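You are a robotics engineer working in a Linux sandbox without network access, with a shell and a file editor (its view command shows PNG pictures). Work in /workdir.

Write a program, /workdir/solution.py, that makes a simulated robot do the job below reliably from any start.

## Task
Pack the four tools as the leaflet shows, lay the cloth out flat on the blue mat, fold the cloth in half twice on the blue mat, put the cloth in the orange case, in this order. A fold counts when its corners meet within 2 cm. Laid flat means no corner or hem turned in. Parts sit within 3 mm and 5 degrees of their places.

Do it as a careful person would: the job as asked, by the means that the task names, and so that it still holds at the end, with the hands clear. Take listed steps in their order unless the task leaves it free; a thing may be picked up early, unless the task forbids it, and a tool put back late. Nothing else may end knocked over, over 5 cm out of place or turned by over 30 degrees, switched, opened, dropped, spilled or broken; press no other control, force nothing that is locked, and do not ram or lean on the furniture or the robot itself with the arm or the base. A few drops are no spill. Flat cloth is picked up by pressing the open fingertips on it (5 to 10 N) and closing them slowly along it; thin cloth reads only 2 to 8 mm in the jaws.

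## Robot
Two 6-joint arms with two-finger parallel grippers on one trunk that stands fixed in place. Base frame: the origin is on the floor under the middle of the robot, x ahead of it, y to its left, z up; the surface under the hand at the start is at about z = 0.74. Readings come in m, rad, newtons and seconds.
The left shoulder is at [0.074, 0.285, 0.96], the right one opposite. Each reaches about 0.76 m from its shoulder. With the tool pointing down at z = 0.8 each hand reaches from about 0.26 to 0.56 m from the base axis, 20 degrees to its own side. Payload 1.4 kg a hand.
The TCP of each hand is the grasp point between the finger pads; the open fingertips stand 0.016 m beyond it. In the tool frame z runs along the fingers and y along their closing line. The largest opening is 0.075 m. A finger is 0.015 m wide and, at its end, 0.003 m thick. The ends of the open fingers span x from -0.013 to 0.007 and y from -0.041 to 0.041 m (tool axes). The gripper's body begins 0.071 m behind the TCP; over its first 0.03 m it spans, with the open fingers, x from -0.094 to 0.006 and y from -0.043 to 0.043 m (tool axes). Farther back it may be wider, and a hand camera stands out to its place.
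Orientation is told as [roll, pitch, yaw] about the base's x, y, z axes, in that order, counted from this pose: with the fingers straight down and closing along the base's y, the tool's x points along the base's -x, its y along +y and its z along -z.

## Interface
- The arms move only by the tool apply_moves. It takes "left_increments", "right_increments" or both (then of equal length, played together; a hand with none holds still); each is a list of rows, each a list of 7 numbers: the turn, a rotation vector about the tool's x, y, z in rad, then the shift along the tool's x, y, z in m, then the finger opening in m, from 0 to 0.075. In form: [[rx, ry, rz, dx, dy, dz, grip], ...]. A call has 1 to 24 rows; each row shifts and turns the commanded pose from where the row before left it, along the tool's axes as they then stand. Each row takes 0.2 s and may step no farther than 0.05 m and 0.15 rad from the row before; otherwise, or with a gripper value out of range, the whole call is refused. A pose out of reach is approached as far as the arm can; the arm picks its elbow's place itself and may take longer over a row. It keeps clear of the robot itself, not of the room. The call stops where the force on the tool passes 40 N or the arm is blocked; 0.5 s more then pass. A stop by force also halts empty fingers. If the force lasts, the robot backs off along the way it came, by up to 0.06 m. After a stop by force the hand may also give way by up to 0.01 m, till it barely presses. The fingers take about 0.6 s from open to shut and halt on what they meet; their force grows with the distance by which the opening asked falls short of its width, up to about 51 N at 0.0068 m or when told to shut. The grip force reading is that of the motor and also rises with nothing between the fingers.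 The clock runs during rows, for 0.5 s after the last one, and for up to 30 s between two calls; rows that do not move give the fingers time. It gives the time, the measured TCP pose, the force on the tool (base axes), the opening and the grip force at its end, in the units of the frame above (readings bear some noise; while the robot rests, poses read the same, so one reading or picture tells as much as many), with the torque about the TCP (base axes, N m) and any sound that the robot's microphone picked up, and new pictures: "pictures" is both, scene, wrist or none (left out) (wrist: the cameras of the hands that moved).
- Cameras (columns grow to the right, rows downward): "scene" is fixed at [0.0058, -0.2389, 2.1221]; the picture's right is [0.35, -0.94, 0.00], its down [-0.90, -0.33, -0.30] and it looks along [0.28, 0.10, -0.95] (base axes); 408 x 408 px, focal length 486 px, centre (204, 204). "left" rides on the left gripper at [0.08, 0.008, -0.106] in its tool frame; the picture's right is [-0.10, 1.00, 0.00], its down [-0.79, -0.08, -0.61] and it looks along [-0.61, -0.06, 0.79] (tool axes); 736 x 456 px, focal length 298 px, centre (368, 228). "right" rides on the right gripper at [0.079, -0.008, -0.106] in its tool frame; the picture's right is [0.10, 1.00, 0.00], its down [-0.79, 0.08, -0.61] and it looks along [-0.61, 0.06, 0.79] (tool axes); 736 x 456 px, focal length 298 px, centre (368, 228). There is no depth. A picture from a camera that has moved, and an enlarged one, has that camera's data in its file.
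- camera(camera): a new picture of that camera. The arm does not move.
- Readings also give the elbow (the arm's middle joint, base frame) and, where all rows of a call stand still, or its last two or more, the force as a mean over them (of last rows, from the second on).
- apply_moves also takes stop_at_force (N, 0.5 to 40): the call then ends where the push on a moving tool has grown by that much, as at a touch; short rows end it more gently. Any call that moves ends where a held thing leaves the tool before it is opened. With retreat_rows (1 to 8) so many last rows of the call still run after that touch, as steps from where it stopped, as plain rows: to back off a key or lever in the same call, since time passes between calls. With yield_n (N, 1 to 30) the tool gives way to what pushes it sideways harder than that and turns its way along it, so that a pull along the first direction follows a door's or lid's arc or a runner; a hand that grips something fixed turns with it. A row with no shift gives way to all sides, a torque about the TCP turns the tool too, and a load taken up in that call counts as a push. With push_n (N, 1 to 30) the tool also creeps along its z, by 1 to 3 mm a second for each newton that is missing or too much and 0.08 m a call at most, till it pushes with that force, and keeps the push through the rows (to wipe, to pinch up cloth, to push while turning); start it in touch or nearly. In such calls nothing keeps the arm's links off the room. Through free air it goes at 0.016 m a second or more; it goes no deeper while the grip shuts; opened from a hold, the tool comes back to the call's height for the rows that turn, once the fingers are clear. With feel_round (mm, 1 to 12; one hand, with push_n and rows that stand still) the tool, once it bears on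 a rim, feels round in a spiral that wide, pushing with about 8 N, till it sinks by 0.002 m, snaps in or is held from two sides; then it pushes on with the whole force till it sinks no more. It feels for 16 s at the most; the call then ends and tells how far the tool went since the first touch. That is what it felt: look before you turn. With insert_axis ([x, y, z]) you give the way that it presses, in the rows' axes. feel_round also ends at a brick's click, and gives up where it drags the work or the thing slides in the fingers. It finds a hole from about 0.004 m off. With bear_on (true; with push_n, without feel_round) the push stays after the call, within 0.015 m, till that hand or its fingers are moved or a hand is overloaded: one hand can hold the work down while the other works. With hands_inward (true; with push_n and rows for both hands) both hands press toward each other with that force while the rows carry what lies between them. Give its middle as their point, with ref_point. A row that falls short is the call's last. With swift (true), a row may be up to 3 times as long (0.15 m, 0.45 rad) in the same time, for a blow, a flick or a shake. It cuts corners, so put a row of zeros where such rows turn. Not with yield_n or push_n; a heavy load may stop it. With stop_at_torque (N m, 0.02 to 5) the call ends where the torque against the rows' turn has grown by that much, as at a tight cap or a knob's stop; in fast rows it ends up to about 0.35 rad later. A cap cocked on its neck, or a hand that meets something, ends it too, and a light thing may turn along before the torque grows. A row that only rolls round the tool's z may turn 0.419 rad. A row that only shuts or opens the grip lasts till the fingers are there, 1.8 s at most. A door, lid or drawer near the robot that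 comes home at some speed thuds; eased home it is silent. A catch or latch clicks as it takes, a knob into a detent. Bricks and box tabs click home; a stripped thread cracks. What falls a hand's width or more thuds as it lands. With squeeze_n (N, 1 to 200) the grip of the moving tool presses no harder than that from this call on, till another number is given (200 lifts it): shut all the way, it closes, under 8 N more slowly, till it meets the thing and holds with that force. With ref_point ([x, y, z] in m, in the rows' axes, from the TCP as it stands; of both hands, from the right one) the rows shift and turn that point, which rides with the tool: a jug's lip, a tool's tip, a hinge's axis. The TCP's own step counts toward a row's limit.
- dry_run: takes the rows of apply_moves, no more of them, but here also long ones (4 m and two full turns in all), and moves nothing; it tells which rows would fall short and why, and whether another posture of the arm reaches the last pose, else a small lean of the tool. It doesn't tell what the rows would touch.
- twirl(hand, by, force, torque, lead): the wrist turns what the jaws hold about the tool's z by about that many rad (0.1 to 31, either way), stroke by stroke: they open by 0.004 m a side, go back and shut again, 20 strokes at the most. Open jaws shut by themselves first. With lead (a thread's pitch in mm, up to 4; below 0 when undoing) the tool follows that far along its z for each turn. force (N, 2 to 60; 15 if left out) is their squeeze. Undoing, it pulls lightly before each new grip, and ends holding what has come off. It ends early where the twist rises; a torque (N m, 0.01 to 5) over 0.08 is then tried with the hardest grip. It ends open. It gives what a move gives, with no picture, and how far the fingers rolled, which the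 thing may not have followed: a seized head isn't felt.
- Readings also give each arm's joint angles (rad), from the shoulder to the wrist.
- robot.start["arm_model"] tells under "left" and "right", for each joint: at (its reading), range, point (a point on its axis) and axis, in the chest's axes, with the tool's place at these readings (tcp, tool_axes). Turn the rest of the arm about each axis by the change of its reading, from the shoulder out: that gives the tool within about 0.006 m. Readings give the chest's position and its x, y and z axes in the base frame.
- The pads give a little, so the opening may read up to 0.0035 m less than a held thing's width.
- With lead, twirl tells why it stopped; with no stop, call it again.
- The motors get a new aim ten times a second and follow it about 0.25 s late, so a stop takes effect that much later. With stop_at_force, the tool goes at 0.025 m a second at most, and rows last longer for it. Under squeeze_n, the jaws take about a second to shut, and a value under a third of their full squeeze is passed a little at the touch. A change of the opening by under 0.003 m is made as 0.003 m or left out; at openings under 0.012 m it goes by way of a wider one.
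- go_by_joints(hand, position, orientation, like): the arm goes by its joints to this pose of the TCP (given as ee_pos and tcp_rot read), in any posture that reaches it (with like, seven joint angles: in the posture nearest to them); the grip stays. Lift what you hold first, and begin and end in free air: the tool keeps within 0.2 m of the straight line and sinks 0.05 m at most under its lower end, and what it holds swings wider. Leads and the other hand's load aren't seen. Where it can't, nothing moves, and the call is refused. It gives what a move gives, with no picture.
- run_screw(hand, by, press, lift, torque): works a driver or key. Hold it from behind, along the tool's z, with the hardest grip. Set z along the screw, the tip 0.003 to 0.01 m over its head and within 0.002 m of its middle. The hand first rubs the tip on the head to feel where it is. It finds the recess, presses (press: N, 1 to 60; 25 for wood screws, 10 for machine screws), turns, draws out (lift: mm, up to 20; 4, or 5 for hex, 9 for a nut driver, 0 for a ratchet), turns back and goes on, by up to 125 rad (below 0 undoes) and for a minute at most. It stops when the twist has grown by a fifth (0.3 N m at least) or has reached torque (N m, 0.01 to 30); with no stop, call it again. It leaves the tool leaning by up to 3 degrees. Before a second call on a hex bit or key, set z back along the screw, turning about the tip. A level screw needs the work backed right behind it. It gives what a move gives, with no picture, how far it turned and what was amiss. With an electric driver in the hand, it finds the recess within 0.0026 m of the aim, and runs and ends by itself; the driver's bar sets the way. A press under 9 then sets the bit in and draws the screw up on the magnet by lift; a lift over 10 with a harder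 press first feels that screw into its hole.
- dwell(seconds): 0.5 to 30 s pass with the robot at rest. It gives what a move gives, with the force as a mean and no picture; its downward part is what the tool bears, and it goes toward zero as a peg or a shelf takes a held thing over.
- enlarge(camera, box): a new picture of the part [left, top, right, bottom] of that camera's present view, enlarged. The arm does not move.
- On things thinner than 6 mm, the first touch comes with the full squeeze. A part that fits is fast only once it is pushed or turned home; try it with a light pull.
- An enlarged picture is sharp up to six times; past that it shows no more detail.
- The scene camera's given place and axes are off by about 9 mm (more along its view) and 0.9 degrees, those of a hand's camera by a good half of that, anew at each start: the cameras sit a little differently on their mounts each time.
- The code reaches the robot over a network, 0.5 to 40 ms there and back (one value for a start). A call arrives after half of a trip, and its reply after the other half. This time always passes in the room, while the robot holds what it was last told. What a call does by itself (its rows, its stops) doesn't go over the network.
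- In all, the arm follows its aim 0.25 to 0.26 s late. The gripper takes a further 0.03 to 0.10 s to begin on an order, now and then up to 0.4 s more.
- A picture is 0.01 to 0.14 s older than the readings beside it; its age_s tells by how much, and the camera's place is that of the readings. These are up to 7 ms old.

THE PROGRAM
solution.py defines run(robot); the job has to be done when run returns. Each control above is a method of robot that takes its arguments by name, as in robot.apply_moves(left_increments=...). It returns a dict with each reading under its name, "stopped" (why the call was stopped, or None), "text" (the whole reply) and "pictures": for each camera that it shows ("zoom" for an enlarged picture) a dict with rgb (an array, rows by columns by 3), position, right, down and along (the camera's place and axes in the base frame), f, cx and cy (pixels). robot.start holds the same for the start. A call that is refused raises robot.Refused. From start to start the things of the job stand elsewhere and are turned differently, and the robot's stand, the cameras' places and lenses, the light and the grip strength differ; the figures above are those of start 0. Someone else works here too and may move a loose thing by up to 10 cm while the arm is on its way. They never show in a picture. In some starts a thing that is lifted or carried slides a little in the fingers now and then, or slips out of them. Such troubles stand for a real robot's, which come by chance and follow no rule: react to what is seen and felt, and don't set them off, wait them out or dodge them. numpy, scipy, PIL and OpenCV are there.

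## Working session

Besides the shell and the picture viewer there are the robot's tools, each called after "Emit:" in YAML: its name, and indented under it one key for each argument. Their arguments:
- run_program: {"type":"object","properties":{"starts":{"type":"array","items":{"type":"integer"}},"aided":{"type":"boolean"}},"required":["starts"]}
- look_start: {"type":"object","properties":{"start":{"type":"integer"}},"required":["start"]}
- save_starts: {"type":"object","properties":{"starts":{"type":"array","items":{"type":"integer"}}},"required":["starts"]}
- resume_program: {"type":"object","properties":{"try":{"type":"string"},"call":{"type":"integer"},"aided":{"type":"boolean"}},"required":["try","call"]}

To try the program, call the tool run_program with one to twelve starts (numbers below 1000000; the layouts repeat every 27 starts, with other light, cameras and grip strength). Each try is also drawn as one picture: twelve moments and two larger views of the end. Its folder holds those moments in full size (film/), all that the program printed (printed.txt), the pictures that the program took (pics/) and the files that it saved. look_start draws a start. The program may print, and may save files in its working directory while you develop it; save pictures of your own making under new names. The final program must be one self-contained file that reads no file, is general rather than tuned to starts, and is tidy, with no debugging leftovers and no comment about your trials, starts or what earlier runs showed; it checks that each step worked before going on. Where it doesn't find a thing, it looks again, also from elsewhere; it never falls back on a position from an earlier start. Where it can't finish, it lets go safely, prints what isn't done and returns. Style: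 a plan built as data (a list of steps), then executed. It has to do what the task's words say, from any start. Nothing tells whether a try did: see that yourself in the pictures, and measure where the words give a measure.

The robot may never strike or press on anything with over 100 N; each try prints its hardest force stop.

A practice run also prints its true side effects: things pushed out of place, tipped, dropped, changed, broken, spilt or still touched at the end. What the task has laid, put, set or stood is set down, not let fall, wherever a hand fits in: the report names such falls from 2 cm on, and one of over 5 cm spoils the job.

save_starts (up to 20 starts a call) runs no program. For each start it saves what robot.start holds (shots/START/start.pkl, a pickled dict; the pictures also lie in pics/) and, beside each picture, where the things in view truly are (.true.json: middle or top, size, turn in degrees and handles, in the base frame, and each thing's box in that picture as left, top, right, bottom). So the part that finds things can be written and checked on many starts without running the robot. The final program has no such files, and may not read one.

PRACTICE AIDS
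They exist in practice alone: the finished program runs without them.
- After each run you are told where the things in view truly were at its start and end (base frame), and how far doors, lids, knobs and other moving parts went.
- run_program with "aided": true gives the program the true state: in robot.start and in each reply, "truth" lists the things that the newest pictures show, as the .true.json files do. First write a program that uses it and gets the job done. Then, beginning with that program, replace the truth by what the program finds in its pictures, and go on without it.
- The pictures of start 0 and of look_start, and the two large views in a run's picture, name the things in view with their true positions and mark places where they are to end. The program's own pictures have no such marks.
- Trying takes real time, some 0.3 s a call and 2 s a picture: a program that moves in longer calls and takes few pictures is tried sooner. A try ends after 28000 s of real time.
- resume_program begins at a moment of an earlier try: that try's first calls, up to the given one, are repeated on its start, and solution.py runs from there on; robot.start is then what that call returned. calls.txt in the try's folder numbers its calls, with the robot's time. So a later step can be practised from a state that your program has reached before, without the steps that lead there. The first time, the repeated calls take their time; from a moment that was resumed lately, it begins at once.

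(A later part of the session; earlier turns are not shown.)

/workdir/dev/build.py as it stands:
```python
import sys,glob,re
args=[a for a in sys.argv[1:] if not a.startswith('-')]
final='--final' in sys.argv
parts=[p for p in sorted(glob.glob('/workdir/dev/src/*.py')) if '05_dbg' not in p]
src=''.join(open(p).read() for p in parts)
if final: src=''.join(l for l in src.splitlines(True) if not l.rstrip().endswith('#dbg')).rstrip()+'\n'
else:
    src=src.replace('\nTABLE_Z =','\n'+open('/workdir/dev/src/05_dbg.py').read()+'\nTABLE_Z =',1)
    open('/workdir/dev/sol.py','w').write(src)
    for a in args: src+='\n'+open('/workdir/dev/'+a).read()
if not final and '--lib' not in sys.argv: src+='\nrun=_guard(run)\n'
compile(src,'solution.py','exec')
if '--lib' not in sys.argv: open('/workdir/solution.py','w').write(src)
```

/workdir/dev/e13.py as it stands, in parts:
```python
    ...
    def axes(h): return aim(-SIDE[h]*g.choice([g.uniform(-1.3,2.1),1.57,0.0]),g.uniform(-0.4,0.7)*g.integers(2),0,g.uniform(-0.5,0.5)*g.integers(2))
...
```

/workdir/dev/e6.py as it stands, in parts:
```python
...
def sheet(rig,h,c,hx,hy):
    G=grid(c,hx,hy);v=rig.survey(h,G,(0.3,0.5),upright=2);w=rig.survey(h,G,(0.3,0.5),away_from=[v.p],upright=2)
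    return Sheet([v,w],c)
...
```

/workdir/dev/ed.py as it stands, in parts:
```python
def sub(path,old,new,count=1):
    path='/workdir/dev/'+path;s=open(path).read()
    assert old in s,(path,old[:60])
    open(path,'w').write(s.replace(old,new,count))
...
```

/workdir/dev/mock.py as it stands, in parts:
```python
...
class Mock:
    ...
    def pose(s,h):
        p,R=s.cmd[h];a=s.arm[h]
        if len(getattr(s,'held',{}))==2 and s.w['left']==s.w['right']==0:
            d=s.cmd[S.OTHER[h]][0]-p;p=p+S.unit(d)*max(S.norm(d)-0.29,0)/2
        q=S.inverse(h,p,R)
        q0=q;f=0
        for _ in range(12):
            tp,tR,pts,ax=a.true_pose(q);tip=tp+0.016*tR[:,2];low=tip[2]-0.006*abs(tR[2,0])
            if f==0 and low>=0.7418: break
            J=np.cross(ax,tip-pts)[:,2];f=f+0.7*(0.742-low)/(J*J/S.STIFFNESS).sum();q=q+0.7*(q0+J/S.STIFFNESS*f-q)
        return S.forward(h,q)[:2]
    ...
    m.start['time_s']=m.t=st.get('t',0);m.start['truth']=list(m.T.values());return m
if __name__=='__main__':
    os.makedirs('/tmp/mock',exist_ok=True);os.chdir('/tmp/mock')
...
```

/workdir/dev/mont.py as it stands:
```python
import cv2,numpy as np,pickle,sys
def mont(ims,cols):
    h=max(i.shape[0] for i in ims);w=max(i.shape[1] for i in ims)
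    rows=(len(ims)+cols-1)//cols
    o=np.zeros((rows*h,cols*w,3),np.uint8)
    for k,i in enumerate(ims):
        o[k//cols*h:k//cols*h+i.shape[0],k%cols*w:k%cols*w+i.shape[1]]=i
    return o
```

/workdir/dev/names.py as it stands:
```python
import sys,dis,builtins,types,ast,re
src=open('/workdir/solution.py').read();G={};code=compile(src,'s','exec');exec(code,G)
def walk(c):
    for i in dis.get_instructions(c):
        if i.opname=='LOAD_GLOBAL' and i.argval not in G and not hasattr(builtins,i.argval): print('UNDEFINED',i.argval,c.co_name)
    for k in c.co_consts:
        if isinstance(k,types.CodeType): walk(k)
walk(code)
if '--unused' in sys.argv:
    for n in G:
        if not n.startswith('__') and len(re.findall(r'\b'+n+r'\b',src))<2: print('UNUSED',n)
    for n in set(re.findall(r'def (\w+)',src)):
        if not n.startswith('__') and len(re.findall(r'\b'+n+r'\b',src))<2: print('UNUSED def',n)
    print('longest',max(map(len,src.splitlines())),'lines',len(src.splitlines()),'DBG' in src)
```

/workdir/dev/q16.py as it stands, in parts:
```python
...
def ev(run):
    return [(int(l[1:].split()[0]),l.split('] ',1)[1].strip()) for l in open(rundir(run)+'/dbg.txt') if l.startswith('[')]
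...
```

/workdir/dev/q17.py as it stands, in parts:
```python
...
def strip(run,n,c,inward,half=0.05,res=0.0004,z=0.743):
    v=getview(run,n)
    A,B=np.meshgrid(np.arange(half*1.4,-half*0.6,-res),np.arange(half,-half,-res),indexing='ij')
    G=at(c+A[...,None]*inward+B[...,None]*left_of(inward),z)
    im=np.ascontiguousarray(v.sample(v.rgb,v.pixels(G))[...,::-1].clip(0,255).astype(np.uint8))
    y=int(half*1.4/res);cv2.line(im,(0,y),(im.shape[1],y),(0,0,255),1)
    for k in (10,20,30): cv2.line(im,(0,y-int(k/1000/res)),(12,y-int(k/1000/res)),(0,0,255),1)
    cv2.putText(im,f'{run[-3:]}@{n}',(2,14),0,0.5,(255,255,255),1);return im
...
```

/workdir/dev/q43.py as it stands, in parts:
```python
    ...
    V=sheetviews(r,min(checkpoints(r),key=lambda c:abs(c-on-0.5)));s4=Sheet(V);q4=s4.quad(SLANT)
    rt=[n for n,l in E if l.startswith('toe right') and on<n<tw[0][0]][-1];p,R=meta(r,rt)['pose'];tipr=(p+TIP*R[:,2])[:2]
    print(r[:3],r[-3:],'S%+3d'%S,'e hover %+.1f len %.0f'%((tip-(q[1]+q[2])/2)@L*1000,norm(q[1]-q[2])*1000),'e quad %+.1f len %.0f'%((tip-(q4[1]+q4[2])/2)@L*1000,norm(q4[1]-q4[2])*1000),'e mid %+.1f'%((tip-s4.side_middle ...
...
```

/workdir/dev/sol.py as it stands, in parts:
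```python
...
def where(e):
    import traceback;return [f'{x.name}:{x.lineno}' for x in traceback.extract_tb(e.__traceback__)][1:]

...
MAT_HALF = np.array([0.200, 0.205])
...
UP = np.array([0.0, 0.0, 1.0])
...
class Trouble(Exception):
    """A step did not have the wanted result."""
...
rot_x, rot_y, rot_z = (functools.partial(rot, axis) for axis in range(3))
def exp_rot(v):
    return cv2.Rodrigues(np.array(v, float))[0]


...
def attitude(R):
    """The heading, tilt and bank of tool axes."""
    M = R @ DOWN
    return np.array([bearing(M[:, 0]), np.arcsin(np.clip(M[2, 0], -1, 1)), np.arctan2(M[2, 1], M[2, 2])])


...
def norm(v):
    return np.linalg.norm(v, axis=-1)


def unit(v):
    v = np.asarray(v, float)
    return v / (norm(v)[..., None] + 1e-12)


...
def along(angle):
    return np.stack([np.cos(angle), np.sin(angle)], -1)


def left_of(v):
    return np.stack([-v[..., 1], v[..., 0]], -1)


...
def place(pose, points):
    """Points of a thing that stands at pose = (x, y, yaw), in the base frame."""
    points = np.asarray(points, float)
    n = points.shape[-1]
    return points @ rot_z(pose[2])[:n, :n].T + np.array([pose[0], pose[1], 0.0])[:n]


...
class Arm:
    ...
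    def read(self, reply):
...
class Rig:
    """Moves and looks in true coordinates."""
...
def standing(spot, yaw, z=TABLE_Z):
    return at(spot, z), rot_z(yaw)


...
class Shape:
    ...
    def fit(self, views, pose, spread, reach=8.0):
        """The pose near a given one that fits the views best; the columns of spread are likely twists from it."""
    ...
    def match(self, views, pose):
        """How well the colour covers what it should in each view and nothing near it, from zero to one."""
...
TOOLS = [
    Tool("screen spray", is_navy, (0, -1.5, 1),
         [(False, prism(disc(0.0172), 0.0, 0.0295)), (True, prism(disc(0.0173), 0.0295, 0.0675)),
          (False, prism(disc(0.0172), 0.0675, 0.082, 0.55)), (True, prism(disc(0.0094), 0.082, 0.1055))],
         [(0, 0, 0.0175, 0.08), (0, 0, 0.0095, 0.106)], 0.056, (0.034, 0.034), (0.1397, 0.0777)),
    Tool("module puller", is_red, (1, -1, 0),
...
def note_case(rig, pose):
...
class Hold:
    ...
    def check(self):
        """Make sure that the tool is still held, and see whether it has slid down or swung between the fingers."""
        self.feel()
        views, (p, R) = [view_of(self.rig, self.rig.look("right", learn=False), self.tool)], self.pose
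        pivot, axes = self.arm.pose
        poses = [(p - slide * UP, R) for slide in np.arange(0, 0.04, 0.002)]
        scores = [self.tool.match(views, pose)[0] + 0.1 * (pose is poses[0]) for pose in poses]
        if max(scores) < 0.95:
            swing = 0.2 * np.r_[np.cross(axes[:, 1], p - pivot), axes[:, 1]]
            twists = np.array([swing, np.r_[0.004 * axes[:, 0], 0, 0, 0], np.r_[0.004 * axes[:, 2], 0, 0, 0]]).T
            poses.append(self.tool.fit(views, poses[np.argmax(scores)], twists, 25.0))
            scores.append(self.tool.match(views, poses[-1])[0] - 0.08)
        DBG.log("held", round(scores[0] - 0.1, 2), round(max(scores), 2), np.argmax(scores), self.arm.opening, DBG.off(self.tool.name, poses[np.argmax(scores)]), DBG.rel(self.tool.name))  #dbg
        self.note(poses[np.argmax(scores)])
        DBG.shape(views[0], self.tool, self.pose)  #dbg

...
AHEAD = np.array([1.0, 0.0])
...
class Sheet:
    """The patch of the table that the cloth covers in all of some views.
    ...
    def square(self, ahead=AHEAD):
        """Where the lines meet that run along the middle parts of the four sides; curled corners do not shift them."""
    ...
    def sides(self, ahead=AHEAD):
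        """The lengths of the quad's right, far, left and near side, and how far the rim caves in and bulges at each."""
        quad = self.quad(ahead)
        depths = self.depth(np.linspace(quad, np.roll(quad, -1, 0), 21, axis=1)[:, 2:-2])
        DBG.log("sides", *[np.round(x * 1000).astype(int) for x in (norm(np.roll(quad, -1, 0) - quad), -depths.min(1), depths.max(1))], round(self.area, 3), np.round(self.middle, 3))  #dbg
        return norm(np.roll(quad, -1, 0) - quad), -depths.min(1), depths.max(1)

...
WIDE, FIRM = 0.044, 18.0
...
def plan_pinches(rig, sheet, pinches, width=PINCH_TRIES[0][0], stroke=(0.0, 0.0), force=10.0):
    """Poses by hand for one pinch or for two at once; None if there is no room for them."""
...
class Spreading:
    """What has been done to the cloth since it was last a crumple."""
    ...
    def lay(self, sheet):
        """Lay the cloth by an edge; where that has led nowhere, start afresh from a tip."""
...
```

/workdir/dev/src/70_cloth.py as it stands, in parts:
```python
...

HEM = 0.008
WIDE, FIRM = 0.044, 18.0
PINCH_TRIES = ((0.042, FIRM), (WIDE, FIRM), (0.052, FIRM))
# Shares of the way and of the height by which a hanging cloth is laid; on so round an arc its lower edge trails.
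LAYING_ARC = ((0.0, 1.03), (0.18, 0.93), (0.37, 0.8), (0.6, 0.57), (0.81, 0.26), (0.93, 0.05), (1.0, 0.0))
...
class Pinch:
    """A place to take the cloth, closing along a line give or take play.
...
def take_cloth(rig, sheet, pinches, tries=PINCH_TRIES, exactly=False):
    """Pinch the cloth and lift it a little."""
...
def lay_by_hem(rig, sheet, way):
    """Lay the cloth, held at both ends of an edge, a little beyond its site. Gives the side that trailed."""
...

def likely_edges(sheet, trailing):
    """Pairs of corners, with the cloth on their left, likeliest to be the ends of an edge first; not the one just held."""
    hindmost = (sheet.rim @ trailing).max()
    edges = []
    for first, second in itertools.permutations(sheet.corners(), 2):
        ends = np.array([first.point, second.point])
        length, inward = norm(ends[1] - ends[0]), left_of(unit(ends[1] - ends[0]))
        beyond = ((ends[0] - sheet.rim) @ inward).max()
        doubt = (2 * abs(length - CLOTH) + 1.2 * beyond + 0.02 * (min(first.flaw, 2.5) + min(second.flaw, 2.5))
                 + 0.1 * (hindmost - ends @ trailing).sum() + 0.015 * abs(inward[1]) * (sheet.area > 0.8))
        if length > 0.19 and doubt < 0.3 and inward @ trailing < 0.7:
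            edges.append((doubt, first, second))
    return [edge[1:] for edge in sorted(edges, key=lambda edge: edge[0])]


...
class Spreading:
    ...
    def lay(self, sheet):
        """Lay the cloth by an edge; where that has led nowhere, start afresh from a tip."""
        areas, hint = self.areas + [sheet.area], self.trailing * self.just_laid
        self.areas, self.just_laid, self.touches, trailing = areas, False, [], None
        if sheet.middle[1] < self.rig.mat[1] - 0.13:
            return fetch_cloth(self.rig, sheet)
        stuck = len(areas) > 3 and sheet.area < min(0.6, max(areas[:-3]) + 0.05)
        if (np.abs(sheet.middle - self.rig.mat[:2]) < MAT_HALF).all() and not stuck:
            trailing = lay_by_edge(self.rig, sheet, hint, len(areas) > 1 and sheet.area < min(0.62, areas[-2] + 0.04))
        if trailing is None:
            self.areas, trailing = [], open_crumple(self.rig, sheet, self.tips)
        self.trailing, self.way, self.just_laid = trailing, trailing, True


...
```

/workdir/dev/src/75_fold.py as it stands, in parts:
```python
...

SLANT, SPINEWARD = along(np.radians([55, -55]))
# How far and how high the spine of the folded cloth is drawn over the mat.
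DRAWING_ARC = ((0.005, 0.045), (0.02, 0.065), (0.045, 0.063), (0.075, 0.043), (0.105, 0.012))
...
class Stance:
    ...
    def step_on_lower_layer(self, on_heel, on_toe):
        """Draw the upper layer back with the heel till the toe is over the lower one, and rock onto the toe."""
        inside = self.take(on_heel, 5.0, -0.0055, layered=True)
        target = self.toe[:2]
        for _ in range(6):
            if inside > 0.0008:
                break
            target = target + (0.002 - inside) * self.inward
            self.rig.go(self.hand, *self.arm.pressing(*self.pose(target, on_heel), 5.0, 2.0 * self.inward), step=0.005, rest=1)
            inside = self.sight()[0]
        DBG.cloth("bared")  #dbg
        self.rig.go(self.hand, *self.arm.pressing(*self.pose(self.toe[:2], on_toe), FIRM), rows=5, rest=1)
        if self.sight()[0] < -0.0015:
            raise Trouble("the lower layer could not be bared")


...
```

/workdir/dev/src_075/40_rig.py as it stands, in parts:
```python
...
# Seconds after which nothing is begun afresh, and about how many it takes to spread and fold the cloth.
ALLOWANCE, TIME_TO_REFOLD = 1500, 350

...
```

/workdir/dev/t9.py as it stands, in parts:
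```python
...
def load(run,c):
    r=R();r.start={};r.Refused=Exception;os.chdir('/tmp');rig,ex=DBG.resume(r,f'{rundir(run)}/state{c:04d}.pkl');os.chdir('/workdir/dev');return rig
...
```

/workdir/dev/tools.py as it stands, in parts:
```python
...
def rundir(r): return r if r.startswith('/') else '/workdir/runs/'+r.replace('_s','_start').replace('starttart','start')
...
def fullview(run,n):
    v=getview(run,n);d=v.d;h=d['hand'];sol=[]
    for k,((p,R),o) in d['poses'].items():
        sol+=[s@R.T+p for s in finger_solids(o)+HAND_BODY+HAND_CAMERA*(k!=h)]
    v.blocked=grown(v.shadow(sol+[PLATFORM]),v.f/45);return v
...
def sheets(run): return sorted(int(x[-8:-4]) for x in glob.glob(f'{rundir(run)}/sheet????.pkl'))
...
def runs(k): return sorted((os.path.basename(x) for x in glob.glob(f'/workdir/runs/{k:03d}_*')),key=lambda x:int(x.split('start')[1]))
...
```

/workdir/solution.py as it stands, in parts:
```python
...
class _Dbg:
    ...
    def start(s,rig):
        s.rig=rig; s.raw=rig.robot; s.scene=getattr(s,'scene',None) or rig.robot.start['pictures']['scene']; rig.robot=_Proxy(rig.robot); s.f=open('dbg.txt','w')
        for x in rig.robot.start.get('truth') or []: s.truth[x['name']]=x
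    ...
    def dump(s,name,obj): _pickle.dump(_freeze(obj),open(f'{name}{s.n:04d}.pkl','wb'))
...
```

```bash
cd /workdir/dev; for r in 076_start110 076_start130 076_start133 076_start125 076_start127 076_start123 076_start121 076_start120; do echo $r; grep -h "toe right\|beneath" ../runs/$r/dbg.txt | cut -d] -f2 | sed 's/toe right//; s/  */ /g' | tr '\n' '|'; echo; done; sed -n 1,146p src/60_sheet.py | grep -n "class Corner" -A22; grep -n "def square" -B1 -A14 src/60_sheet.py; grep -n "def quad" -A10 src/60_sheet.py; grep -n "def footing" -A14 src/60_sheet.py
```

```text
076_start110
 [-6.6 1.1 -0.4 0. 2. | [-6.6 2.4 1.1 3.6 1.6| [-2.6 2.5 0.9 4.8 1.4| [ 3.4 2.1 0.8 11.2 2.1| [ 3.4 5.8 -4.3 10.8 -1.3| beneath 0.83 [0.0017, 0.0023|
076_start130
 [-4.2 1.1 2.2 0. 1.6| [-3.4 1.6 3.4 0. 1.9| [2.6 2.1 2.9 6. 1.9| [ 1.8 3.5 -0.1 5.2 -0.1| beneath 0.78 [0.0018, 0.0012|
076_start133
 [-5.8 1.2 1.4 0. 1.6| [-5.4 1.4 3.3 0. 1.6| [-5.4 1.9 6.3 0. 1.6| [ 5.8 2. 6.5 12. 1.6| [ 5.8 7.1 -0.5 8.8 -1.6| beneath 0.18 [0.0023, 0.0023|
076_start125
 [-6.6 -4.9 1.1 0. 1.7| [-6.6 -2.2 1.6 0. 1.8| [-5. -2.8 4.6 0. 1.6| [-0.2 -3.6 6.2 6. 1.6| [ 6.6 -4.5 5.6 11.6 1.7| [ 6.2 -6.7 1. 10. 0.3| beneath 0.06 [0.0019, 0.0024|
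076_start127
 [-5. 1.4 1.9 0. 2.7| [-5. 2.5 3.6 15.6 2.3| [-2.2 2.2 5.8 3.6 2.6| [5.4 2. 5.5 9.6 2.5| [4.6 2.8 2.1 7.6 0.2| beneath 0.0 [0.0018, 0.0028|
076_start123
 [-4.6 -0.2 1.4 0. 1.6| [-3.8 0.3 3.1 3.2 1.6| [-1.4 0.1 3.2 4. 1.8| [ 3.8 -0.5 3.2 7.2 1.8| [ 3. 1.4 -0.2 7.6 -1.2| beneath 0.68 [0.0023, 0.004| [-4.2 -1.2 0.5 0. 1.5| [-3.4 -0.9 1.6 4. 1.8| [ 4.2 -1.7 1.5 9.2 1.6| [ 3.8 0.1 -2.6 7.2 -0.9| beneath 0.04 [0.0017, 0.0017|
076_start121
 [-6.2 -1.5 1.2 0. 1. | [-5.8 -1.8 4.8 12. 1.1| [ 1. -2.6 5. 5.2 0.8| [ 0.2 -0.1 -0.1 6. -2.3| beneath 1.0 [0.0017, 0.0| [-5.4 -1.8 0.8 0. 1.2| [-4.6 -2.1 3.2 0. 1.2| [ 0.2 -3.1 3.9 5.2 1.1| [ 2.2 -3.1 3.7 7.2 1.1| [ 2.2 -1.4 -2. 6.4 -2. | beneath 0.43 [0.0014, 0.0025|
076_start120
 [-4.6 -3.4 0.7 0. 1.2| [-7.8 -2.1 1.2 0. 0.7| [-3.4 -0.2 1.3 0. 1.2| [-5.4 -0.2 2.3 0. 1.1| [-4.2 -0.7 3.4 0. 1.1| [ 3.8 -1.8 3.7 7.2 1.1| [ 3.4 -0.6 -0.9 8. -1.3| beneath 0.31 [0.0048, 0.0022|
7:class Corner:
8-    """A convex point of the cloth's outline; its flaw is below one if it looks like a free corner."""
9-
10-    def __init__(self, sheet, index):
11-        self.index, self.point = index, sheet.rim[index]
12-        self.stretches = [sheet.stretch(index, way) for way in (1, -1)]
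13-        self.lengths = [norm(stretch[-1] - stretch[0]) for stretch in self.stretches]
14-        self.inward = unit(sum(unit(sheet.walk(index, way, 0.03)[-1] - self.point) for way in (1, -1)))
15-        fits = [self.fitted([sheet.walk(index, way, reach)[3:] for way in (1, -1)]) for reach in (0.045, 0.08)]
16-        self.flaw, self.angle, self.apex = min(fits, key=lambda fit: fit[0])
17-
18-    def fitted(self, arms):
19-        ways = np.array([unit(arm[len(arm) // 2:].mean(0) - arm[:len(arm) // 2].mean(0)) for arm in arms])
20-        angle = np.arccos(np.clip(ways[0] @ ways[1], -1, 1))
21-        gaps = [normal @ (arm.mean(0) - self.point) for normal, arm in zip(left_of(ways), arms)]
22-        apex = self.point + np.linalg.lstsq(left_of(ways), gaps, rcond=0.1)[0]
23-        bluntness = (self.point - apex) @ self.inward
24-        flaws = (angle - np.pi / 2) / 0.4, max(bluntness - 0.003, 0) / 0.008, max(0.06 - min(self.lengths), 0) / 0.03
25-        return np.linalg.norm(flaws), angle, apex
26-
27-
28-class Sheet:
29-    """The patch of the table that the cloth covers in all of some views.
109-
110:    def square(self, ahead=AHEAD):
111-        """Where the lines meet that run along the middle parts of the four sides; curled corners do not shift them."""
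112-        frame, lines = self.frame(ahead), []
113-        for start, end in zip(frame, np.roll(frame, -1, 0)):
114-            way = unit(end - start)
115-            run, depth = (self.rim - start) @ way, (self.rim - start) @ left_of(way)
116-            near = (np.abs(run / norm(end - start) - 0.5) < 0.36) & (depth < 0.04)
117-            run, depth, weights = run[near], depth[near], None
118-            for _ in range(3):
119-                slope, offset = np.polyfit(run, depth, 1, w=weights)
120-                weights = 1 / (1 + np.maximum(depth - slope * run - offset, 0) / 0.002)
121-            normal = left_of(way + slope * left_of(way))
122-            lines.append(np.r_[normal, normal @ (start + offset * left_of(way))])
123-        return np.array([np.linalg.solve(pair[:, :2], pair[:, 2]) for pair in np.stack([np.roll(lines, 1, 0), lines], 1)])
124-
104:    def quad(self, ahead=AHEAD):
105-        """The rim's outermost points toward the frame's corners."""
106-        frame = self.frame(ahead)
107-        outward = unit(frame - np.roll(frame, 1, 0)) + unit(frame - np.roll(frame, -1, 0))
108-        return self.rim[(self.rim @ outward.T).argmax(0)]
109-
110-    def square(self, ahead=AHEAD):
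111-        """Where the lines meet that run along the middle parts of the four sides; curled corners do not shift them."""
112-        frame, lines = self.frame(ahead), []
113-        for start, end in zip(frame, np.roll(frame, -1, 0)):
114-            way = unit(end - start)
91:    def footing(self, pose, width, reach):
92-        """The least shift that puts a hand's open fingertips wholly on the cloth, or as much so as may be."""
93-        ends = carried(box((-0.007, 0.007), (-width / 2 - 0.0015, width / 2 + 0.0015), (TIP,)), *pose)[:, :2]
94-        shifts = box(*[np.arange(-reach, reach + 1e-6, 0.002)] * 2, (0,))[:, :2]
95-        depth = self.depth(ends + shifts[:, None]).min(1)
96-        return shifts[(norm(shifts) + 6 * np.maximum(0.006 - depth, 0)).argmin()]
97-
98-    def frame(self, ahead=AHEAD):
99-        """The corners of the least rectangle around the rim, anticlockwise from the near right one, facing ahead."""
100-        points = cv2.boxPoints(cv2.minAreaRect((self.rim * 1000).astype(np.float32))) / 1000.0
101-        offsets = points - points.mean(0)
102-        return points[np.argsort(wrap(bearing(offsets) - bearing(ahead)))]
103-
104-    def quad(self, ahead=AHEAD):
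105-        """The rim's outermost points toward the frame's corners."""
```

```bash
cd /workdir/dev; python - <<'E'
from ed import *
F='src/75_fold.py'
sub(F,"if inside > 0.0008:","if inside > 0.0012:")
sub(F,"(0.002 - inside)","(0.0025 - inside)")
sub(F,'''SLANT, SPINEWARD = along(np.radians([55, -55]))
''','')
C='src/70_cloth.py'
sub(C,'''HEM = 0.008
''','''HEM = 0.008
# The ways that the first fold and the second one, the spine, face.
SLANT, SPINEWARD = along(np.radians([55, -55]))
''')
sub(C,'''def likely_edges(''','''def unfold_packet(rig, sheet):
    """Lift a twice folded cloth by the free end of its top layer and lay it out doubled. Gives the side that is open."""
    corner, far = sheet.square(SPINEWARD)[[0, 3]]
    way = unit(far - corner)
    inward = -left_of(way)
    take_cloth(rig, sheet, [Pinch(hand, spot + 0.018 * inward, inward, from_side=True, leeway=0.016)
                            for hand, spot in (("right", corner + 0.028 * way), ("left", far - 0.018 * way))])
    lay_by_hem(rig, sheet, -AHEAD)
    return -left_of(AHEAD)


def likely_edges(''')
sub(C,'''        if (np.abs(sheet.middle - self.rig.mat[:2]) < MAT_HALF).all() and not stuck:
            trailing =''','''        on_mat = (np.abs(sheet.middle - self.rig.mat[:2]) < MAT_HALF).all()
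        if on_mat and len(areas) == 1 and not self.tips and 0.21 < sheet.area < 0.34 and sheet.sides()[0].max() < 0.22:
            trailing = unfold_packet(self.rig, sheet)
        elif on_mat and not stuck:
            trailing =''')
P='src/55_packing.py'
sub(P,'''        if max(scores) < 0.95:
''','''        if max(scores) < 0.7:
            turns = exp_rot(np.arange(-0.6, 0.61, 0.08)[:, None] * axes[:, 1])
            swung = [(pivot + turn @ (p - pivot - slide * UP), turn @ R) for turn in turns for slide in (0, 0.004, 0.008)]
            poses, scores = poses + swung, scores + [self.tool.match(views, pose)[0] - 0.08 for pose in swung]
        if max(scores) < 0.95:
''')
E
grep -n "def sides" -A12 src/60_sheet.py; grep -n "def exp_rot" -A3 src/10_geometry.py; python build.py --lib; cat > t31.py <<'E'
from tools import *
import sol as S, re
for r in runs(75):
    L=open(rundir(r)+'/dbg.txt').read().splitlines();name=None;o=[]
    for l in L:
        m=re.match(r'\[(\d+) .*?\] grip (\w+ \w+)',l)
        if m: name=m.group(2)
        m=re.match(r'\[(\d+) .*?\] held (\S+) (\S+) (\S+) \S+ off \[(.*?)\] (\S+) true .* tilt (\d+)',l)
        if not m or len(o)>5 or float(m.group(3))>0.8: continue
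        v=fullview(r,int(m.group(1)));tool=next(t for t in S.TOOLS if t.name==name);t=v.d['truth'][name];mt=v.d['mat']
        q=np.array(t['centre'])+np.array(m.group(5).split(),float)/1000-[*v.d['truth']['blue mat']['top'][:2],0]
        q=S.place((0,0,mt[2]),q)+[mt[0],mt[1],0];yaw=np.radians(float(m.group(6))+t['yaw']+90*(name!='dusting brush'))+mt[2]
        p,R=q-t['size'][2]/2*UP,S.rot_z(yaw);views=[v];pivot,axes=v.d['pose']
        poses = [(p - slide * UP, R) for slide in np.arange(0, 0.04, 0.002)]
        scores = [tool.match(views, pose)[0] + 0.1 * (pose is poses[0]) for pose in poses];s0=max(scores)
        turns = S.exp_rot(np.arange(-0.6, 0.61, 0.08)[:, None] * axes[:, 1])
        swung = [(pivot + turn @ (p - pivot - slide * UP), turn @ R) for turn in turns for slide in (0, 0.004, 0.008)]
        poses, scores = poses + swung, scores + [tool.match(views, pose)[0] - 0.08 for pose in swung];s1=max(scores);b=poses[np.argmax(scores)]
        swing = 0.2 * np.r_[np.cross(axes[:, 1], p - pivot), axes[:, 1]]
        twists = np.array([swing, np.r_[0.004 * axes[:, 0], 0, 0, 0], np.r_[0.004 * axes[:, 2], 0, 0, 0]]).T
        f=tool.fit(views, b, twists, 25.0);tl=lambda f:np.degrees(np.arccos(min(1,f[1][2,2])))
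        o.append(f"{m.group(1)} {name[-5:]} {s0:.2f}>{s1:.2f}({tl(b):.0f})>{tool.match(views,f)[0]-.08:.2f} {tl(f):.0f}/{m.group(7)}")
    print(r[-3:],' | '.join(o))
E
time python t31.py
```

```text
131:    def sides(self, ahead=AHEAD):
132-        """The lengths of the quad's right, far, left and near side, and how far the rim caves in and bulges at each."""
133-        quad = self.quad(ahead)
134-        depths = self.depth(np.linspace(quad, np.roll(quad, -1, 0), 21, axis=1)[:, 2:-2])
135-        DBG.log("sides", *[np.round(x * 1000).astype(int) for x in (norm(np.roll(quad, -1, 0) - quad), -depths.min(1), depths.max(1))], round(self.area, 3), np.round(self.middle, 3))  #dbg
136-        return norm(np.roll(quad, -1, 0) - quad), -depths.min(1), depths.max(1)
137-
138-    def trimmed(self, views, least):
139-        """The outline that more views leave, which must keep a least share of its area."""
140-        sheet = Sheet(self.views + views)
141-        DBG.log("trimmed", round(sheet.area / self.area, 3))  #dbg
142-        if sheet.area < least * self.area:
143-            raise Trouble("the cloth has been moved")
48:def exp_rot(v):
49-    return cv2.Rodrigues(np.array(v, float))[0]
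50-
51-
400 
401 
402 
403 
404 
Traceback (most recent call last):
  File "/workdir/dev/t31.py", line 16, in <module>
    turns = S.exp_rot(np.arange(-0.6, 0.61, 0.08)[:, None] * axes[:, 1])
  File "/workdir/dev/sol.py", line 130, in exp_rot
    return cv2.Rodrigues(np.array(v, float))[0]
           ~~~~~~~~~~~~~^^^^^^^^^^^^^^^^^^^^
cv2.error: OpenCV(4.12.0) /io/opencv/modules/calib3d/src/calibration_base.cpp:131: error: (-2:Unspecified error) in function 'void cv::Rodrigues(cv::InputArray, cv::OutputArray, cv::OutputArray)'
> Input matrix must be 1x3 or 3x1 for a rotation vector, or 3x3 for a rotation matrix:
>     '((srcSz == Size(3, 1) || srcSz == Size(1, 3)) && srccn == 1) || (srcSz == Size(1, 1) && srccn == 3) || (srcSz == Size(3, 3) && srccn == 1)'
> where
>     'srcSz' is [3 x 16]


real	0m0.761s
user	0m0.815s
sys	0m0.084s
```

```bash
cd /workdir/dev; python - <<'E'
from ed import *
sub('src/55_packing.py',"turns = exp_rot(np.arange(-0.6, 0.61, 0.08)[:, None] * axes[:, 1])","turns = [exp_rot(angle * axes[:, 1]) for angle in np.arange(-0.6, 0.61, 0.08)]")
sub('t31.py',"turns = S.exp_rot(np.arange(-0.6, 0.61, 0.08)[:, None] * axes[:, 1])","turns = [S.exp_rot(angle * axes[:, 1]) for angle in np.arange(-0.6, 0.61, 0.08)]")
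E
python build.py --lib; time python t31.py; cat > t32.py <<'E'
from tools import *
from q16 import ev
import sol as S,mock as M,os
from sol import *
os.chdir('/tmp/mock')
for r in ['076_start111','076_start114','076_start120','076_start121','076_start125','076_start127','076_start129','076_start133','075_start402']:
    n=[n for n,l in ev(r) if l.startswith('cloth twice')][-1];s=[x for x in sheets(r) if x<=n][-1]
    d=pickle.load(open(f'{rundir(r)}/sheet{s:04d}.pkl','rb'));vs=[fullview(r,m) for m in d['views']];sheet=Sheet(vs)
    rig=Rig(M.Mock(0));rig.mat=vs[0].d['mat'];rig.blocks={};rig.packed={t.name for t in TOOLS};note_case(rig,standing(rig.mat[:2]+[-0.072,-0.335],0))
    got={}
    def fake(rig,sheet,pinches,**k):
        poses=plan_pinches(rig,sheet,pinches,0.042,force=FIRM)
        print(r,round(sheet.area,2),round(sheet.sides()[0].max(),3),np.round(rig.mat[:2],2),poses and {h:(np.round(p[:2],3).tolist(),np.round(np.degrees(attitude(R)[:2])).tolist()) for h,(p,R) in poses.items()})
        raise Trouble('x')
    S.take_cloth=fake
    try: S.unfold_packet(rig,sheet)
    except Trouble: pass
E
time python t32.py; grep "plan " /tmp/mock/dbg.txt
```

```text
400 
401 
402 
403 
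404 
405 53 spray 0.91>0.91(0)>0.74 1/4
406 
407 272 torch 0.48>0.48(0)>0.28 5/16
408 
409 
410 
411 130 brush 0.48>0.59(21)>0.71 20/23 | 132 brush 0.52>0.64(16)>0.85 22/23 | 144 brush 0.52>0.61(21)>0.84 23/23 | 156 brush 0.58>0.58(0)>0.49 9/24 | 168 brush 0.84>0.84(0)>0.68 1/7
076_start111 0.24 0.151 [0.35 0.11] {'right': ([0.332, 0.069], [29.0, 20.0]), 'left': ([0.431, 0.135], [34.0, -29.0])}
076_start114 0.24 0.153 [0.42 0.01] {'right': ([0.328, -0.001], [49.0, 27.0]), 'left': ([0.43, 0.065], [43.0, -23.0])}
076_start120 0.25 0.153 [0.35 0.06] {'right': ([0.33, 0.025], [39.0, 21.0]), 'left': ([0.436, 0.099], [39.0, -25.0])}
076_start121 0.25 0.156 [ 0.42 -0.01] {'right': ([0.319, -0.014], [43.0, 20.0]), 'left': ([0.414, 0.048], [49.0, -32.0])}
076_start125 0.24 0.164 [0.38 0.06] {'right': ([0.28, 0.095], [63.0, 18.0]), 'left': ([0.401, 0.165], [27.0, -25.0])}
076_start127 0.25 0.17 [ 0.36 -0.09] {'right': ([0.275, -0.023], [56.0, 10.0]), 'left': ([0.395, 0.066], [33.0, -33.0])}
076_start129 0.24 0.151 [0.46 0.06] {'right': ([0.366, 0.042], [33.0, 29.0]), 'left': ([0.468, 0.11], [41.0, -19.0])}
076_start133 0.27 0.172 [ 0.34 -0.04] {'right': ([0.325, -0.02], [51.0, 28.0]), 'left': ([0.429, 0.041], [45.0, -25.0])}
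075_start402 0.26 0.17 [0.36 0.06] {'right': ([0.288, 0.059], [50.0, 12.0]), 'left': ([0.402, 0.139], [40.0, -34.0])}
real	0m3.367s
user	0m3.466s
sys	0m0.080s

real	0m6.202s
user	0m6.092s
sys	0m0.238s
```

```bash
cd /workdir/dev; cat > t33.py <<'E'
from tools import *
from q16 import ev
import sol as S,os,types
from sol import *
src=open('/workdir/dev/mock.py').read().replace('max(S.norm(d)-0.29,0)','max(S.norm(d)-0.125,0)').replace("len(getattr(s,'held',{}))==2 and ","").split("if __name__")[0]
M=types.ModuleType('M');exec(src,M.__dict__)
M.Mock.cloth=lambda s:None
os.chdir('/tmp/mock')
for r in ['076_start111','076_start125','076_start127','076_start129']:
    n=[n for n,l in ev(r) if l.startswith('cloth twice')][-1];s=[x for x in sheets(r) if x<=n][-1]
    d=pickle.load(open(f'{rundir(r)}/sheet{s:04d}.pkl','rb'));vs=[fullview(r,m) for m in d['views']];sheet=Sheet(vs)
    rig=Rig(M.Mock(0));rig.mat=vs[0].d['mat'];rig.blocks={};rig.packed={t.name for t in TOOLS};note_case(rig,standing(rig.mat[:2]+[-0.072,-0.335],0))
    S.Sheet.trimmed=lambda s,v,l:s;rig.look=lambda *a,**k:None
    sp=S.Spreading(rig)
    try: sp.lay(sheet);print(r,'ok',sp.trailing,rig.time)
    except Trouble as t: print(r,t,where(t))
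    os.system('grep "tight\|plan\|stretch\|PINCH" /tmp/mock/dbg.txt | cut -c1-330')
E
time timeout 200 python t33.py 2>&1 | grep -v Warn
```

```text
  os.system('grep "tight\|plan\|stretch\|PINCH" /tmp/mock/dbg.txt | cut -c1-330')
076_start111 ok [ 0. -1.] 27.3
076_start125 ok [ 0. -1.] 27.3
076_start127 ok [ 0. -1.] 25.200000000000003
076_start129 ok [ 0. -1.] 27.7
real	0m14.390s
user	0m14.394s
sys	0m0.196s
```

```bash
cd /workdir/dev; for d in ../runs/075_start4*; do tail -1 $d/dbg.txt | cut -d] -f1 | tr '\n' ' '; stat -c '%y' $d/dbg.txt $d/film.png | cut -c12-19 | tr '\n' ' '; echo; done; stat -c '%w' ../runs/075_start400/dbg.txt ../runs/075_start411/dbg.txt; for d in ../runs/076_start1*; do tail -3 $d/dbg.txt | grep -o '^\[[0-9]* [0-9]*s [0-9]*r' | tail -1 | tr '\n' ' '; stat -c '%w %y' $d/dbg.txt | awk '{printf "%s %s ", substr($2,1,8), substr($5,1,8)}';  stat -c '%y' $d/film.png | cut -c12-19; done; python build.py --final; python names.py --unused; sed -n 1,60p ../solution.py
```

```text
[375 569s 1531r 13:15:59 00:00:00 
[586 888s 2540r 13:32:48 00:00:00 
[893 1507s 4554r 14:06:23 00:00:00 
[905 1540s 5285r 14:19:04 00:00:00 
[444 689s 2074r 13:25:01 00:00:00 
[824 1367s 4317r 14:02:57 00:00:00 
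[834 1415s 4506r 14:06:08 00:00:00 
[518 713s 1860r 13:21:30 00:00:00 
[850 1515s 4907r 14:12:19 00:00:00 
[625 958s 2707r 13:36:08 00:00:00 
[517 817s 2283r 13:29:03 00:00:00 
[396 656s 1083r 13:09:07 00:00:00 
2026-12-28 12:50:28.328702626 +0000
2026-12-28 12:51:04.460703947 +0000
14:35:21 14:57:46 00:00:00
[222 355s 1013r 14:34:48 14:51:41 00:00:00
[277 452s 1269r 14:34:49 14:55:58 00:00:00
14:35:27 14:59:12 00:00:00
[266 464s 1263r 14:35:21 14:56:24 00:00:00
[301 488s 1288r 14:35:19 14:56:47 00:00:00
14:35:22 14:57:17 00:00:00
14:35:24 14:59:51 00:00:00
14:34:50 14:57:20 00:00:00
[307 550s 1481r 14:34:52 14:59:33 00:00:00
14:34:47 14:57:27 00:00:00
[352 606s 1567r 14:34:49 15:00:56 00:00:00
UNUSED optimize
UNUSED cKDTree
longest 143 lines 2600 False
"""Pack the service case, spread the cloth, fold it twice and put it in the case."""
import collections
import contextlib
import copy
import functools
import itertools
import re

import cv2
import numpy as np
from scipy import interpolate, ndimage, optimize
from scipy.spatial import cKDTree
from scipy.spatial.transform import Rotation

TABLE_Z = 0.740
MAT_Z = 0.742
MAT_HALF = np.array([0.200, 0.205])
OPEN = 0.075
TIP = 0.016
TOE = 0.006
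UP = np.array([0.0, 0.0, 1.0])
SIDE = {"left": 1, "right": -1}
OTHER = {"left": "right", "right": "left"}


class Trouble(Exception):
    """A step did not have the wanted result."""


# ---------------------------------------------------------------- geometry

DOWN = np.diag([-1.0, 1.0, -1.0])


def rot(axis, angle):
    """The rotation about the x, y or z axis (0, 1, 2) by an angle, or one for each of many angles."""
    i, j = (axis + 1) % 3, (axis + 2) % 3
    R = np.zeros(np.shape(angle) + (3, 3))
    R[..., axis, axis] = 1
    R[..., i, i] = R[..., j, j] = np.cos(angle)
    R[..., j, i], R[..., i, j] = np.sin(angle), -np.sin(angle)
    return R


rot_x, rot_y, rot_z = (functools.partial(rot, axis) for axis in range(3))


def exp_rot(v):
    return cv2.Rodrigues(np.array(v, float))[0]


def log_rot(R):
    return Rotation.from_matrix(R).as_rotvec()


def aim(heading=0.0, tilt=0.0, bank=0.0, spin=0.0):
    """Tool axes with the fingers' wide side to a heading, tilted from the vertical toward it and banked to its left."""
    return rot_z(heading) @ rot_y(-np.asarray(tilt)) @ rot_x(bank) @ rot_z(spin) @ DOWN
```

```bash
cd /workdir/dev; python - <<'E'
from ed import *
sub('src/10_geometry.py',"from scipy import interpolate, ndimage, optimize\nfrom scipy.spatial import cKDTree\n","from scipy import interpolate, ndimage\n")
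sub('src/40_rig.py',"ALLOWANCE, TIME_TO_REFOLD = 1500, 350","ALLOWANCE, TIME_TO_REFOLD = 2100, 220")
E
python build.py --final; python names.py --unused; awk 'length>125{print NR": "$0}' ../solution.py; echo; grep -n "^\s*#" ../solution.py | grep -v -- '-----' | cut -c1-170; grep -n "print(\|open(\|pickle\|truth\|contextlib\.\|re\.\(search\|match\|find\)" ../solution.py | cut -c1-150
```

```text
longest 143 lines 2599 False
420:     contours, _ = cv2.findContours(mask.astype(np.uint8), cv2.RETR_LIST if holes else cv2.RETR_EXTERNAL, cv2.CHAIN_APPROX_NONE)
701:         """After a call that was cut short, in free air: part jammed arms, and tell the robot where its aim is taken to be."""
808:                     found.append(np.min([block.distance(load) for block in blocks] + [load[..., 2] - TABLE_Z - 0.018], (0, 2)))
1094:         votes = (colour_at(middles + 0.55 * offsets, near) - colour_at(middles + 1.4 * offsets + 0.008 * unit(offsets), near)).mean(1)
1106:             found += [(pose, 0.85 * scores) for pose, scores in (self.locate(views, spots, rest, LYING) for rest in self.rests)]
1162:               (False, box((0.102, 0.176), (-0.102, 0.102), (0.004, 0.032)), box((-0.102, 0.176), (-0.102, 0.102), (0.036,)))],
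1165:               ((-0.104, 0), (0.002, 0.106), RIM_Z), ((0.178, 0), (0.002, 0.106), RIM_Z), ((0.139, 0), (0.037, 0.102), FOAM_Z))
1170:     (True, np.array([[rise * np.sin(LEAFLET_LEAN) - LEAFLET_HALF[0], y, rise * np.cos(LEAFLET_LEAN)] for y, rise in drawing]))
1179: CALIBRATION = [(0.41, 0.04, 0.90, 0.27, 0.50, -0.08), (0.35, 0.15, 0.90, 1.16, 0.52, 0.67), (0.36, 0.34, 0.89, -0.09, -0.21, 0.60),
1180:                (0.30, 0.19, 0.95, 1.44, -0.10, 0.42), (0.50, 0.26, 0.95, 0.73, 0.24, 0.95), (0.39, 0.30, 0.90, 1.43, 0.63, -0.62)]
1283:     rig.blocks[LEAFLET.name] = [Block((*p[:2], bearing(R[:, 0])), LEAFLET_HALF, LEAFLET_TOP, radius=0.006, lean=LEAFLET_LEAN)]
1354:     return [standing(rig.mat[:2] + spot, yaw, MAT_Z) for spot in ((0.0, -0.09), (0.1, -0.09), (0.06, 0.03)) for yaw in tool.yaws]
1787:     choices = [[(bearing(pinch.closing) + side * np.pi / 2, tilt) for side in (-1, 1) for tilt in (-0.45, -0.2, 0, 0.2, 0.45)]
1907:     poses = plan_pinches(rig, sheet, [Pinch(hand, start + stroke, outward, -8 * rig.arms[hand].pose[1][:2, 0], play=0.6, leeway=0.0)
2040:     carry_cloth(rig, [{"right": (tip, 0.3)} for tip in (at(spot, 0.9), at(spot, 1.0), (0.34, spot[1], 1.14), (x, y - 0.1, 1.14),
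2053:     pinches = (Pinch("left", tip.point + 0.02 * tip.inward, left_of(tip.inward), -0.3 * tip.inward, play=1.0) for tip in tips)
2065:         ((0.34, y + 0.07, 1.09), -0.2), ((0.38, y + 0.19, 0.99), 0.3), ((0.42, y + 0.3, 0.87), 0.8), ((0.45, y + 0.39, 0.77), 1.2))])
2135:     poses = plan_pinches(rig, sheet, [Pinch(hand, right + share * (left - right) - 0.016 * way, unit(left - right), play=0.4, leeway=0.03)
2324:         pinches.append(Pinch(hand, spot + 0.014 * inward, left_of(inward), (2 if can_turn else -2) * inward, play=0.1, leeway=0.0))
2391:             self.rig.go(self.hand, *self.arm.pressing(*self.pose(target, on_heel), 5.0, 2.0 * self.inward), step=0.005, rest=1)
2406:         Pinch(stance.hand, stance.spot + 0.01 * stance.inward, left_of(stance.inward), weight * stance.inward, play=0.1, leeway=0.0, tilt=tilt)
2424:     beneath = place((*edge.spot, bearing(edge.inward)), box(np.linspace(0.012, 0.022, 5), np.linspace(-0.015, 0.015, 9), (MAT_Z,)))
2507:     carry_cloth(rig, [{"right": (at(start - run * inward, MAT_Z + height), heading)} for run, height in DRAWING_ARC], step=0.018)
2545:     spots, views = [chained(rig.poses[CASE.name], tool.pocket)[0] + rise * UP for tool in TOOLS for rise in (0, tool.height)], []

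198:# Cross-sections of a finger: z, least x, greatest x, thickness.
649:# Seconds after which nothing is begun afresh, and about how many it takes to spread and fold the cloth.
1159:# The case's origin lies under the middle of its free floor; its foam insert lies toward +x.
1167:# The leaflet is known by the orange drawings on its leaning face.
1178:# Places (x, y to the hand's side, z) and attitudes (heading, tilt, spin) from which the mat shows an arm's errors.
1311:# Ways to grip a tool: the fingers' tilt from its axis, and how far short of it the TCP stays.
1314:# At this tilt the camera of the approaching hand sees only a tool's top.
1731:# The ways that the first fold and the second one, the spine, face.
1735:# Shares of the way and of the height by which a hanging cloth is laid; on so round an arc its lower edge trails.
1737:# Places (x, y to the hand's side, z) and headings from which the hands watch a mat whose middle is at x = 0.41.
2277:# How far and how high the spine of the folded cloth is drawn over the mat.
2280:# A folded cloth: the side of its last fold, its breadth, and how much too broad and how blunt its outline may be.
2556:# If a step fails, the work goes on from so many steps back; it ends once that step's tries or the time are used up.
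683:        last = min(map(int, re.findall(r"row (\d+)", notes)), default=24)
687:            short = re.search(r"short by ([\d.]+) m", shortfalls.get(hand, ""))
708:                with contextlib.suppress(Trouble):
2308:        print("The corners of a fold may lie over 2 cm apart, and there is no time to fold afresh.")
2592:            print("Could not %s: %s." % (step.name, trouble))
2596:                print("Not done: %s." % "; ".join(step.name for step in PLAN[index:]))
2599:    print("All done.")
```

```bash
cd /workdir/dev; cat build.py; cat > wrap.py <<'E'
import ast,io,tokenize
LIM=120
def once(src,skip):
    lines=src.split('\n');todo=[i for i,l in enumerate(lines) if len(l)>LIM and l not in skip]
    if not todo: return None
    row=todo[0]+1;stack=[];cands=[];toks=list(tokenize.generate_tokens(io.StringIO(src).readline));prev=None
    for t in toks:
        if t.start[0]>row: break
        if t.start[0]==row and stack and prev and prev.end[0]==row and t.start[1]>prev.end[1]:
            kind=0 if t.string=='for' else 0.2 if t.string in('if','else','and','or') else 0.3 if prev.string==',' else 0.4 if t.string in('+','-') else 0.6 if t.string in('*','/','@','|','&') else None
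            if kind is not None and prev.end[1]<=LIM:
                ind=stack[-1][1]+1 if stack[-1][2] else len(lines[row-1])-len(lines[row-1].lstrip())
                rest=ind+len(lines[row-1])-t.start[1]
                if ind<t.start[1]-12: cands.append((len(stack)+kind+9*(rest>LIM)-t.start[1]/400,prev.end[1],t.start[1],ind))
        if t.type==tokenize.OP and t.string in '([{': stack.append((t.start[0],t.start[1],lines[t.start[0]-1][t.end[1]:].strip()!=''))
        if t.type==tokenize.OP and t.string in ')]}': stack.pop()
        prev=t
    l=lines[row-1]
    if not cands: skip.add(l);return src
    _,a,b,ind=min(cands);lines[row-1]=l[:a]+'\n'+' '*ind+l[b:];return '\n'.join(lines)
src=s0=open('/workdir/solution.py').read();skip=set()
while (n:=once(src,skip)) is not None: src=n
assert ast.dump(ast.parse(src))==ast.dump(ast.parse(s0));open('/workdir/solution.py','w').write(src)
for l in skip: print(len(l),l)
E
cp ../solution.py /tmp/unwrapped.py; python wrap.py; diff /tmp/unwrapped.py ../solution.py | grep '^>' | tail -50
```

```text
import sys,glob,re
args=[a for a in sys.argv[1:] if not a.startswith('-')]
final='--final' in sys.argv
parts=[p for p in sorted(glob.glob('/workdir/dev/src/*.py')) if '05_dbg' not in p]
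src=''.join(open(p).read() for p in parts)
if final: src=''.join(l for l in src.splitlines(True) if not l.rstrip().endswith('#dbg')).rstrip()+'\n'
else:
    src=src.replace('\nTABLE_Z =','\n'+open('/workdir/dev/src/05_dbg.py').read()+'\nTABLE_Z =',1)
    open('/workdir/dev/sol.py','w').write(src)
    for a in args: src+='\n'+open('/workdir/dev/'+a).read()
if not final and '--lib' not in sys.argv: src+='\nrun=_guard(run)\n'
compile(src,'solution.py','exec')
if '--lib' not in sys.argv: open('/workdir/solution.py','w').write(src)
121     squares = (first ** 2).sum(-1)[..., None] + (second ** 2).sum(-1)[..., None, :] - 2 * first @ second.swapaxes(-1, -2)
121     """Lift a twice folded cloth by the free end of its top layer and lay it out doubled. Gives the side that is open."""
122         """The best pose like a stance near one of many spots, and how well it matches from the best side to the worst."""
123     """A pinch at one end of an edge whose ridge runs along that edge; farther in, it takes a doubled cloth's top layer."""
121     """Show the mat to a hand's camera from several places; if the views do not agree, begin afresh with the last one."""
126         """After a call that was cut short, in free air: part jammed arms, and tell the robot where its aim is taken to be."""
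123     """Pairs of corners, with the cloth on their left, likeliest to be the ends of an edge first; not the one just held."""
125     """From just above, set the fingertips down at poses and press; exactly, by trial touches that show how far they miss."""
125         """Carry the tool to some height over the one of some seats at which the hand has most room. Gives its pose there."""
>                  + seating + sight + 0.5 * TILTS ** 2 + 120 * SHORTS + 10 * width
>                  + 20 * abs(pose[1][2] @ axes[0, :, 1]))
>     return [standing(rig.mat[:2] + spot, yaw, MAT_Z) for spot in ((0.0, -0.09), (0.1, -0.09), (0.06, 0.03))
>             for yaw in tool.yaws]
>             swung = [(pivot + turn @ (p - pivot - slide * UP), turn @ R) for turn in turns
>                      for slide in (0, 0.004, 0.008)]
>         return np.array([np.linalg.solve(pair[:, :2], pair[:, 2])
>                          for pair in np.stack([np.roll(lines, 1, 0), lines], 1)])
>         return 6 * lack(angles) ** 2 + sum(pinch.awkwardness(*parts(angles[..., k, :]))
>                                            for k, pinch in enumerate(pinches))
>     choices = [[(bearing(pinch.closing) + side * np.pi / 2, tilt) for side in (-1, 1)
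>                 for tilt in (-0.45, -0.2, 0, 0.2, 0.45)]
>         close_on_cloth(rig, poses, {pinch.hand: pinch.draw(poses[pinch.hand][1], width) for pinch in pinches}, width,
>                        force)
>     poses = plan_pinches(rig, sheet, [Pinch(hand, start + stroke, outward, -8 * rig.arms[hand].pose[1][:2, 0], play=0.6,
>                                             leeway=0.0)
>     rig.trace([{hand: (*rig.arms[hand].pressing(p - at(stroke, 0.0), R, force), 0.0)
>                 for hand, (p, R) in poses.items()}],
>         wishes = {hand: ([x, 0.8 * rig.mat[1] + side * aside, z], (side * heading, 0, 0))
>                   for hand, side in SIDE.items()}
>         poses, _ = rig.posed(wishes, {hand: (None, aim(*angles)) for hand, (_, angles) in wishes.items()}, OPEN,
>                              gap=0.03)
>     carry_cloth(rig, [{"right": (tip, 0.3)}
>                       for tip in (at(spot, 0.9), at(spot, 1.0), (0.34, spot[1], 1.14), (x, y - 0.1, 1.14),
>     pinches = (Pinch("left", tip.point + 0.02 * tip.inward, left_of(tip.inward), -0.3 * tip.inward, play=1.0)
>                for tip in tips)
>         ((0.34, y + 0.07, 1.09), -0.2), ((0.38, y + 0.19, 0.99), 0.3), ((0.42, y + 0.3, 0.87), 0.8),
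>         ((0.45, y + 0.39, 0.77), 1.2))])
>     apex = max(corners, key=lambda c: c.point[0] - 0.015 * min(c.flaw, 2)
>                + 0.2 * min(norm(c.point - left.tip[:2]), CLOTH))
>     poses = plan_pinches(rig, sheet, [Pinch(hand, right + share * (left - right) - 0.016 * way, unit(left - right),
>                                             play=0.4, leeway=0.03)
>                 helped = (lies_square(sheet)
>                           and touches < 3 + 3 * (unevenness(sheet) < 3) + 3 * (unevenness(sheet) < 1.8)
>         pinches.append(Pinch(hand, spot + 0.014 * inward, left_of(inward), (2 if can_turn else -2) * inward, play=0.1,
>                              leeway=0.0))
>     ends = [functools.reduce(lambda score, lane: ndimage.maximum_filter1d(score, 5) + lane, line[::way])
>             for way in (1, -1)]
>             self.rig.go(self.hand, *self.arm.pressing(*self.pose(target, on_heel), 5.0, 2.0 * self.inward), step=0.005,
>                         rest=1)
>     edge, crease = (Stance(rig, hand, spot + 0.004 * left_of(SLANT), inward)
>                     for hand, (spot, inward) in middles.items())
>         Pinch(stance.hand, stance.spot + 0.01 * stance.inward, left_of(stance.inward), weight * stance.inward, play=0.1,
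>               leeway=0.0, tilt=tilt)
>     beneath = place((*edge.spot, bearing(edge.inward)),
>                     box(np.linspace(0.012, 0.022, 5), np.linspace(-0.015, 0.015, 9), (MAT_Z,)))
>     carry_cloth(rig, [{"right": (at(start - run * inward, MAT_Z + height), heading)} for run, height in DRAWING_ARC],
>                 step=0.018)
>     spots, views = [chained(rig.poses[CASE.name], tool.pocket)[0] + rise * UP for tool in TOOLS
>                     for rise in (0, tool.height)], []
```

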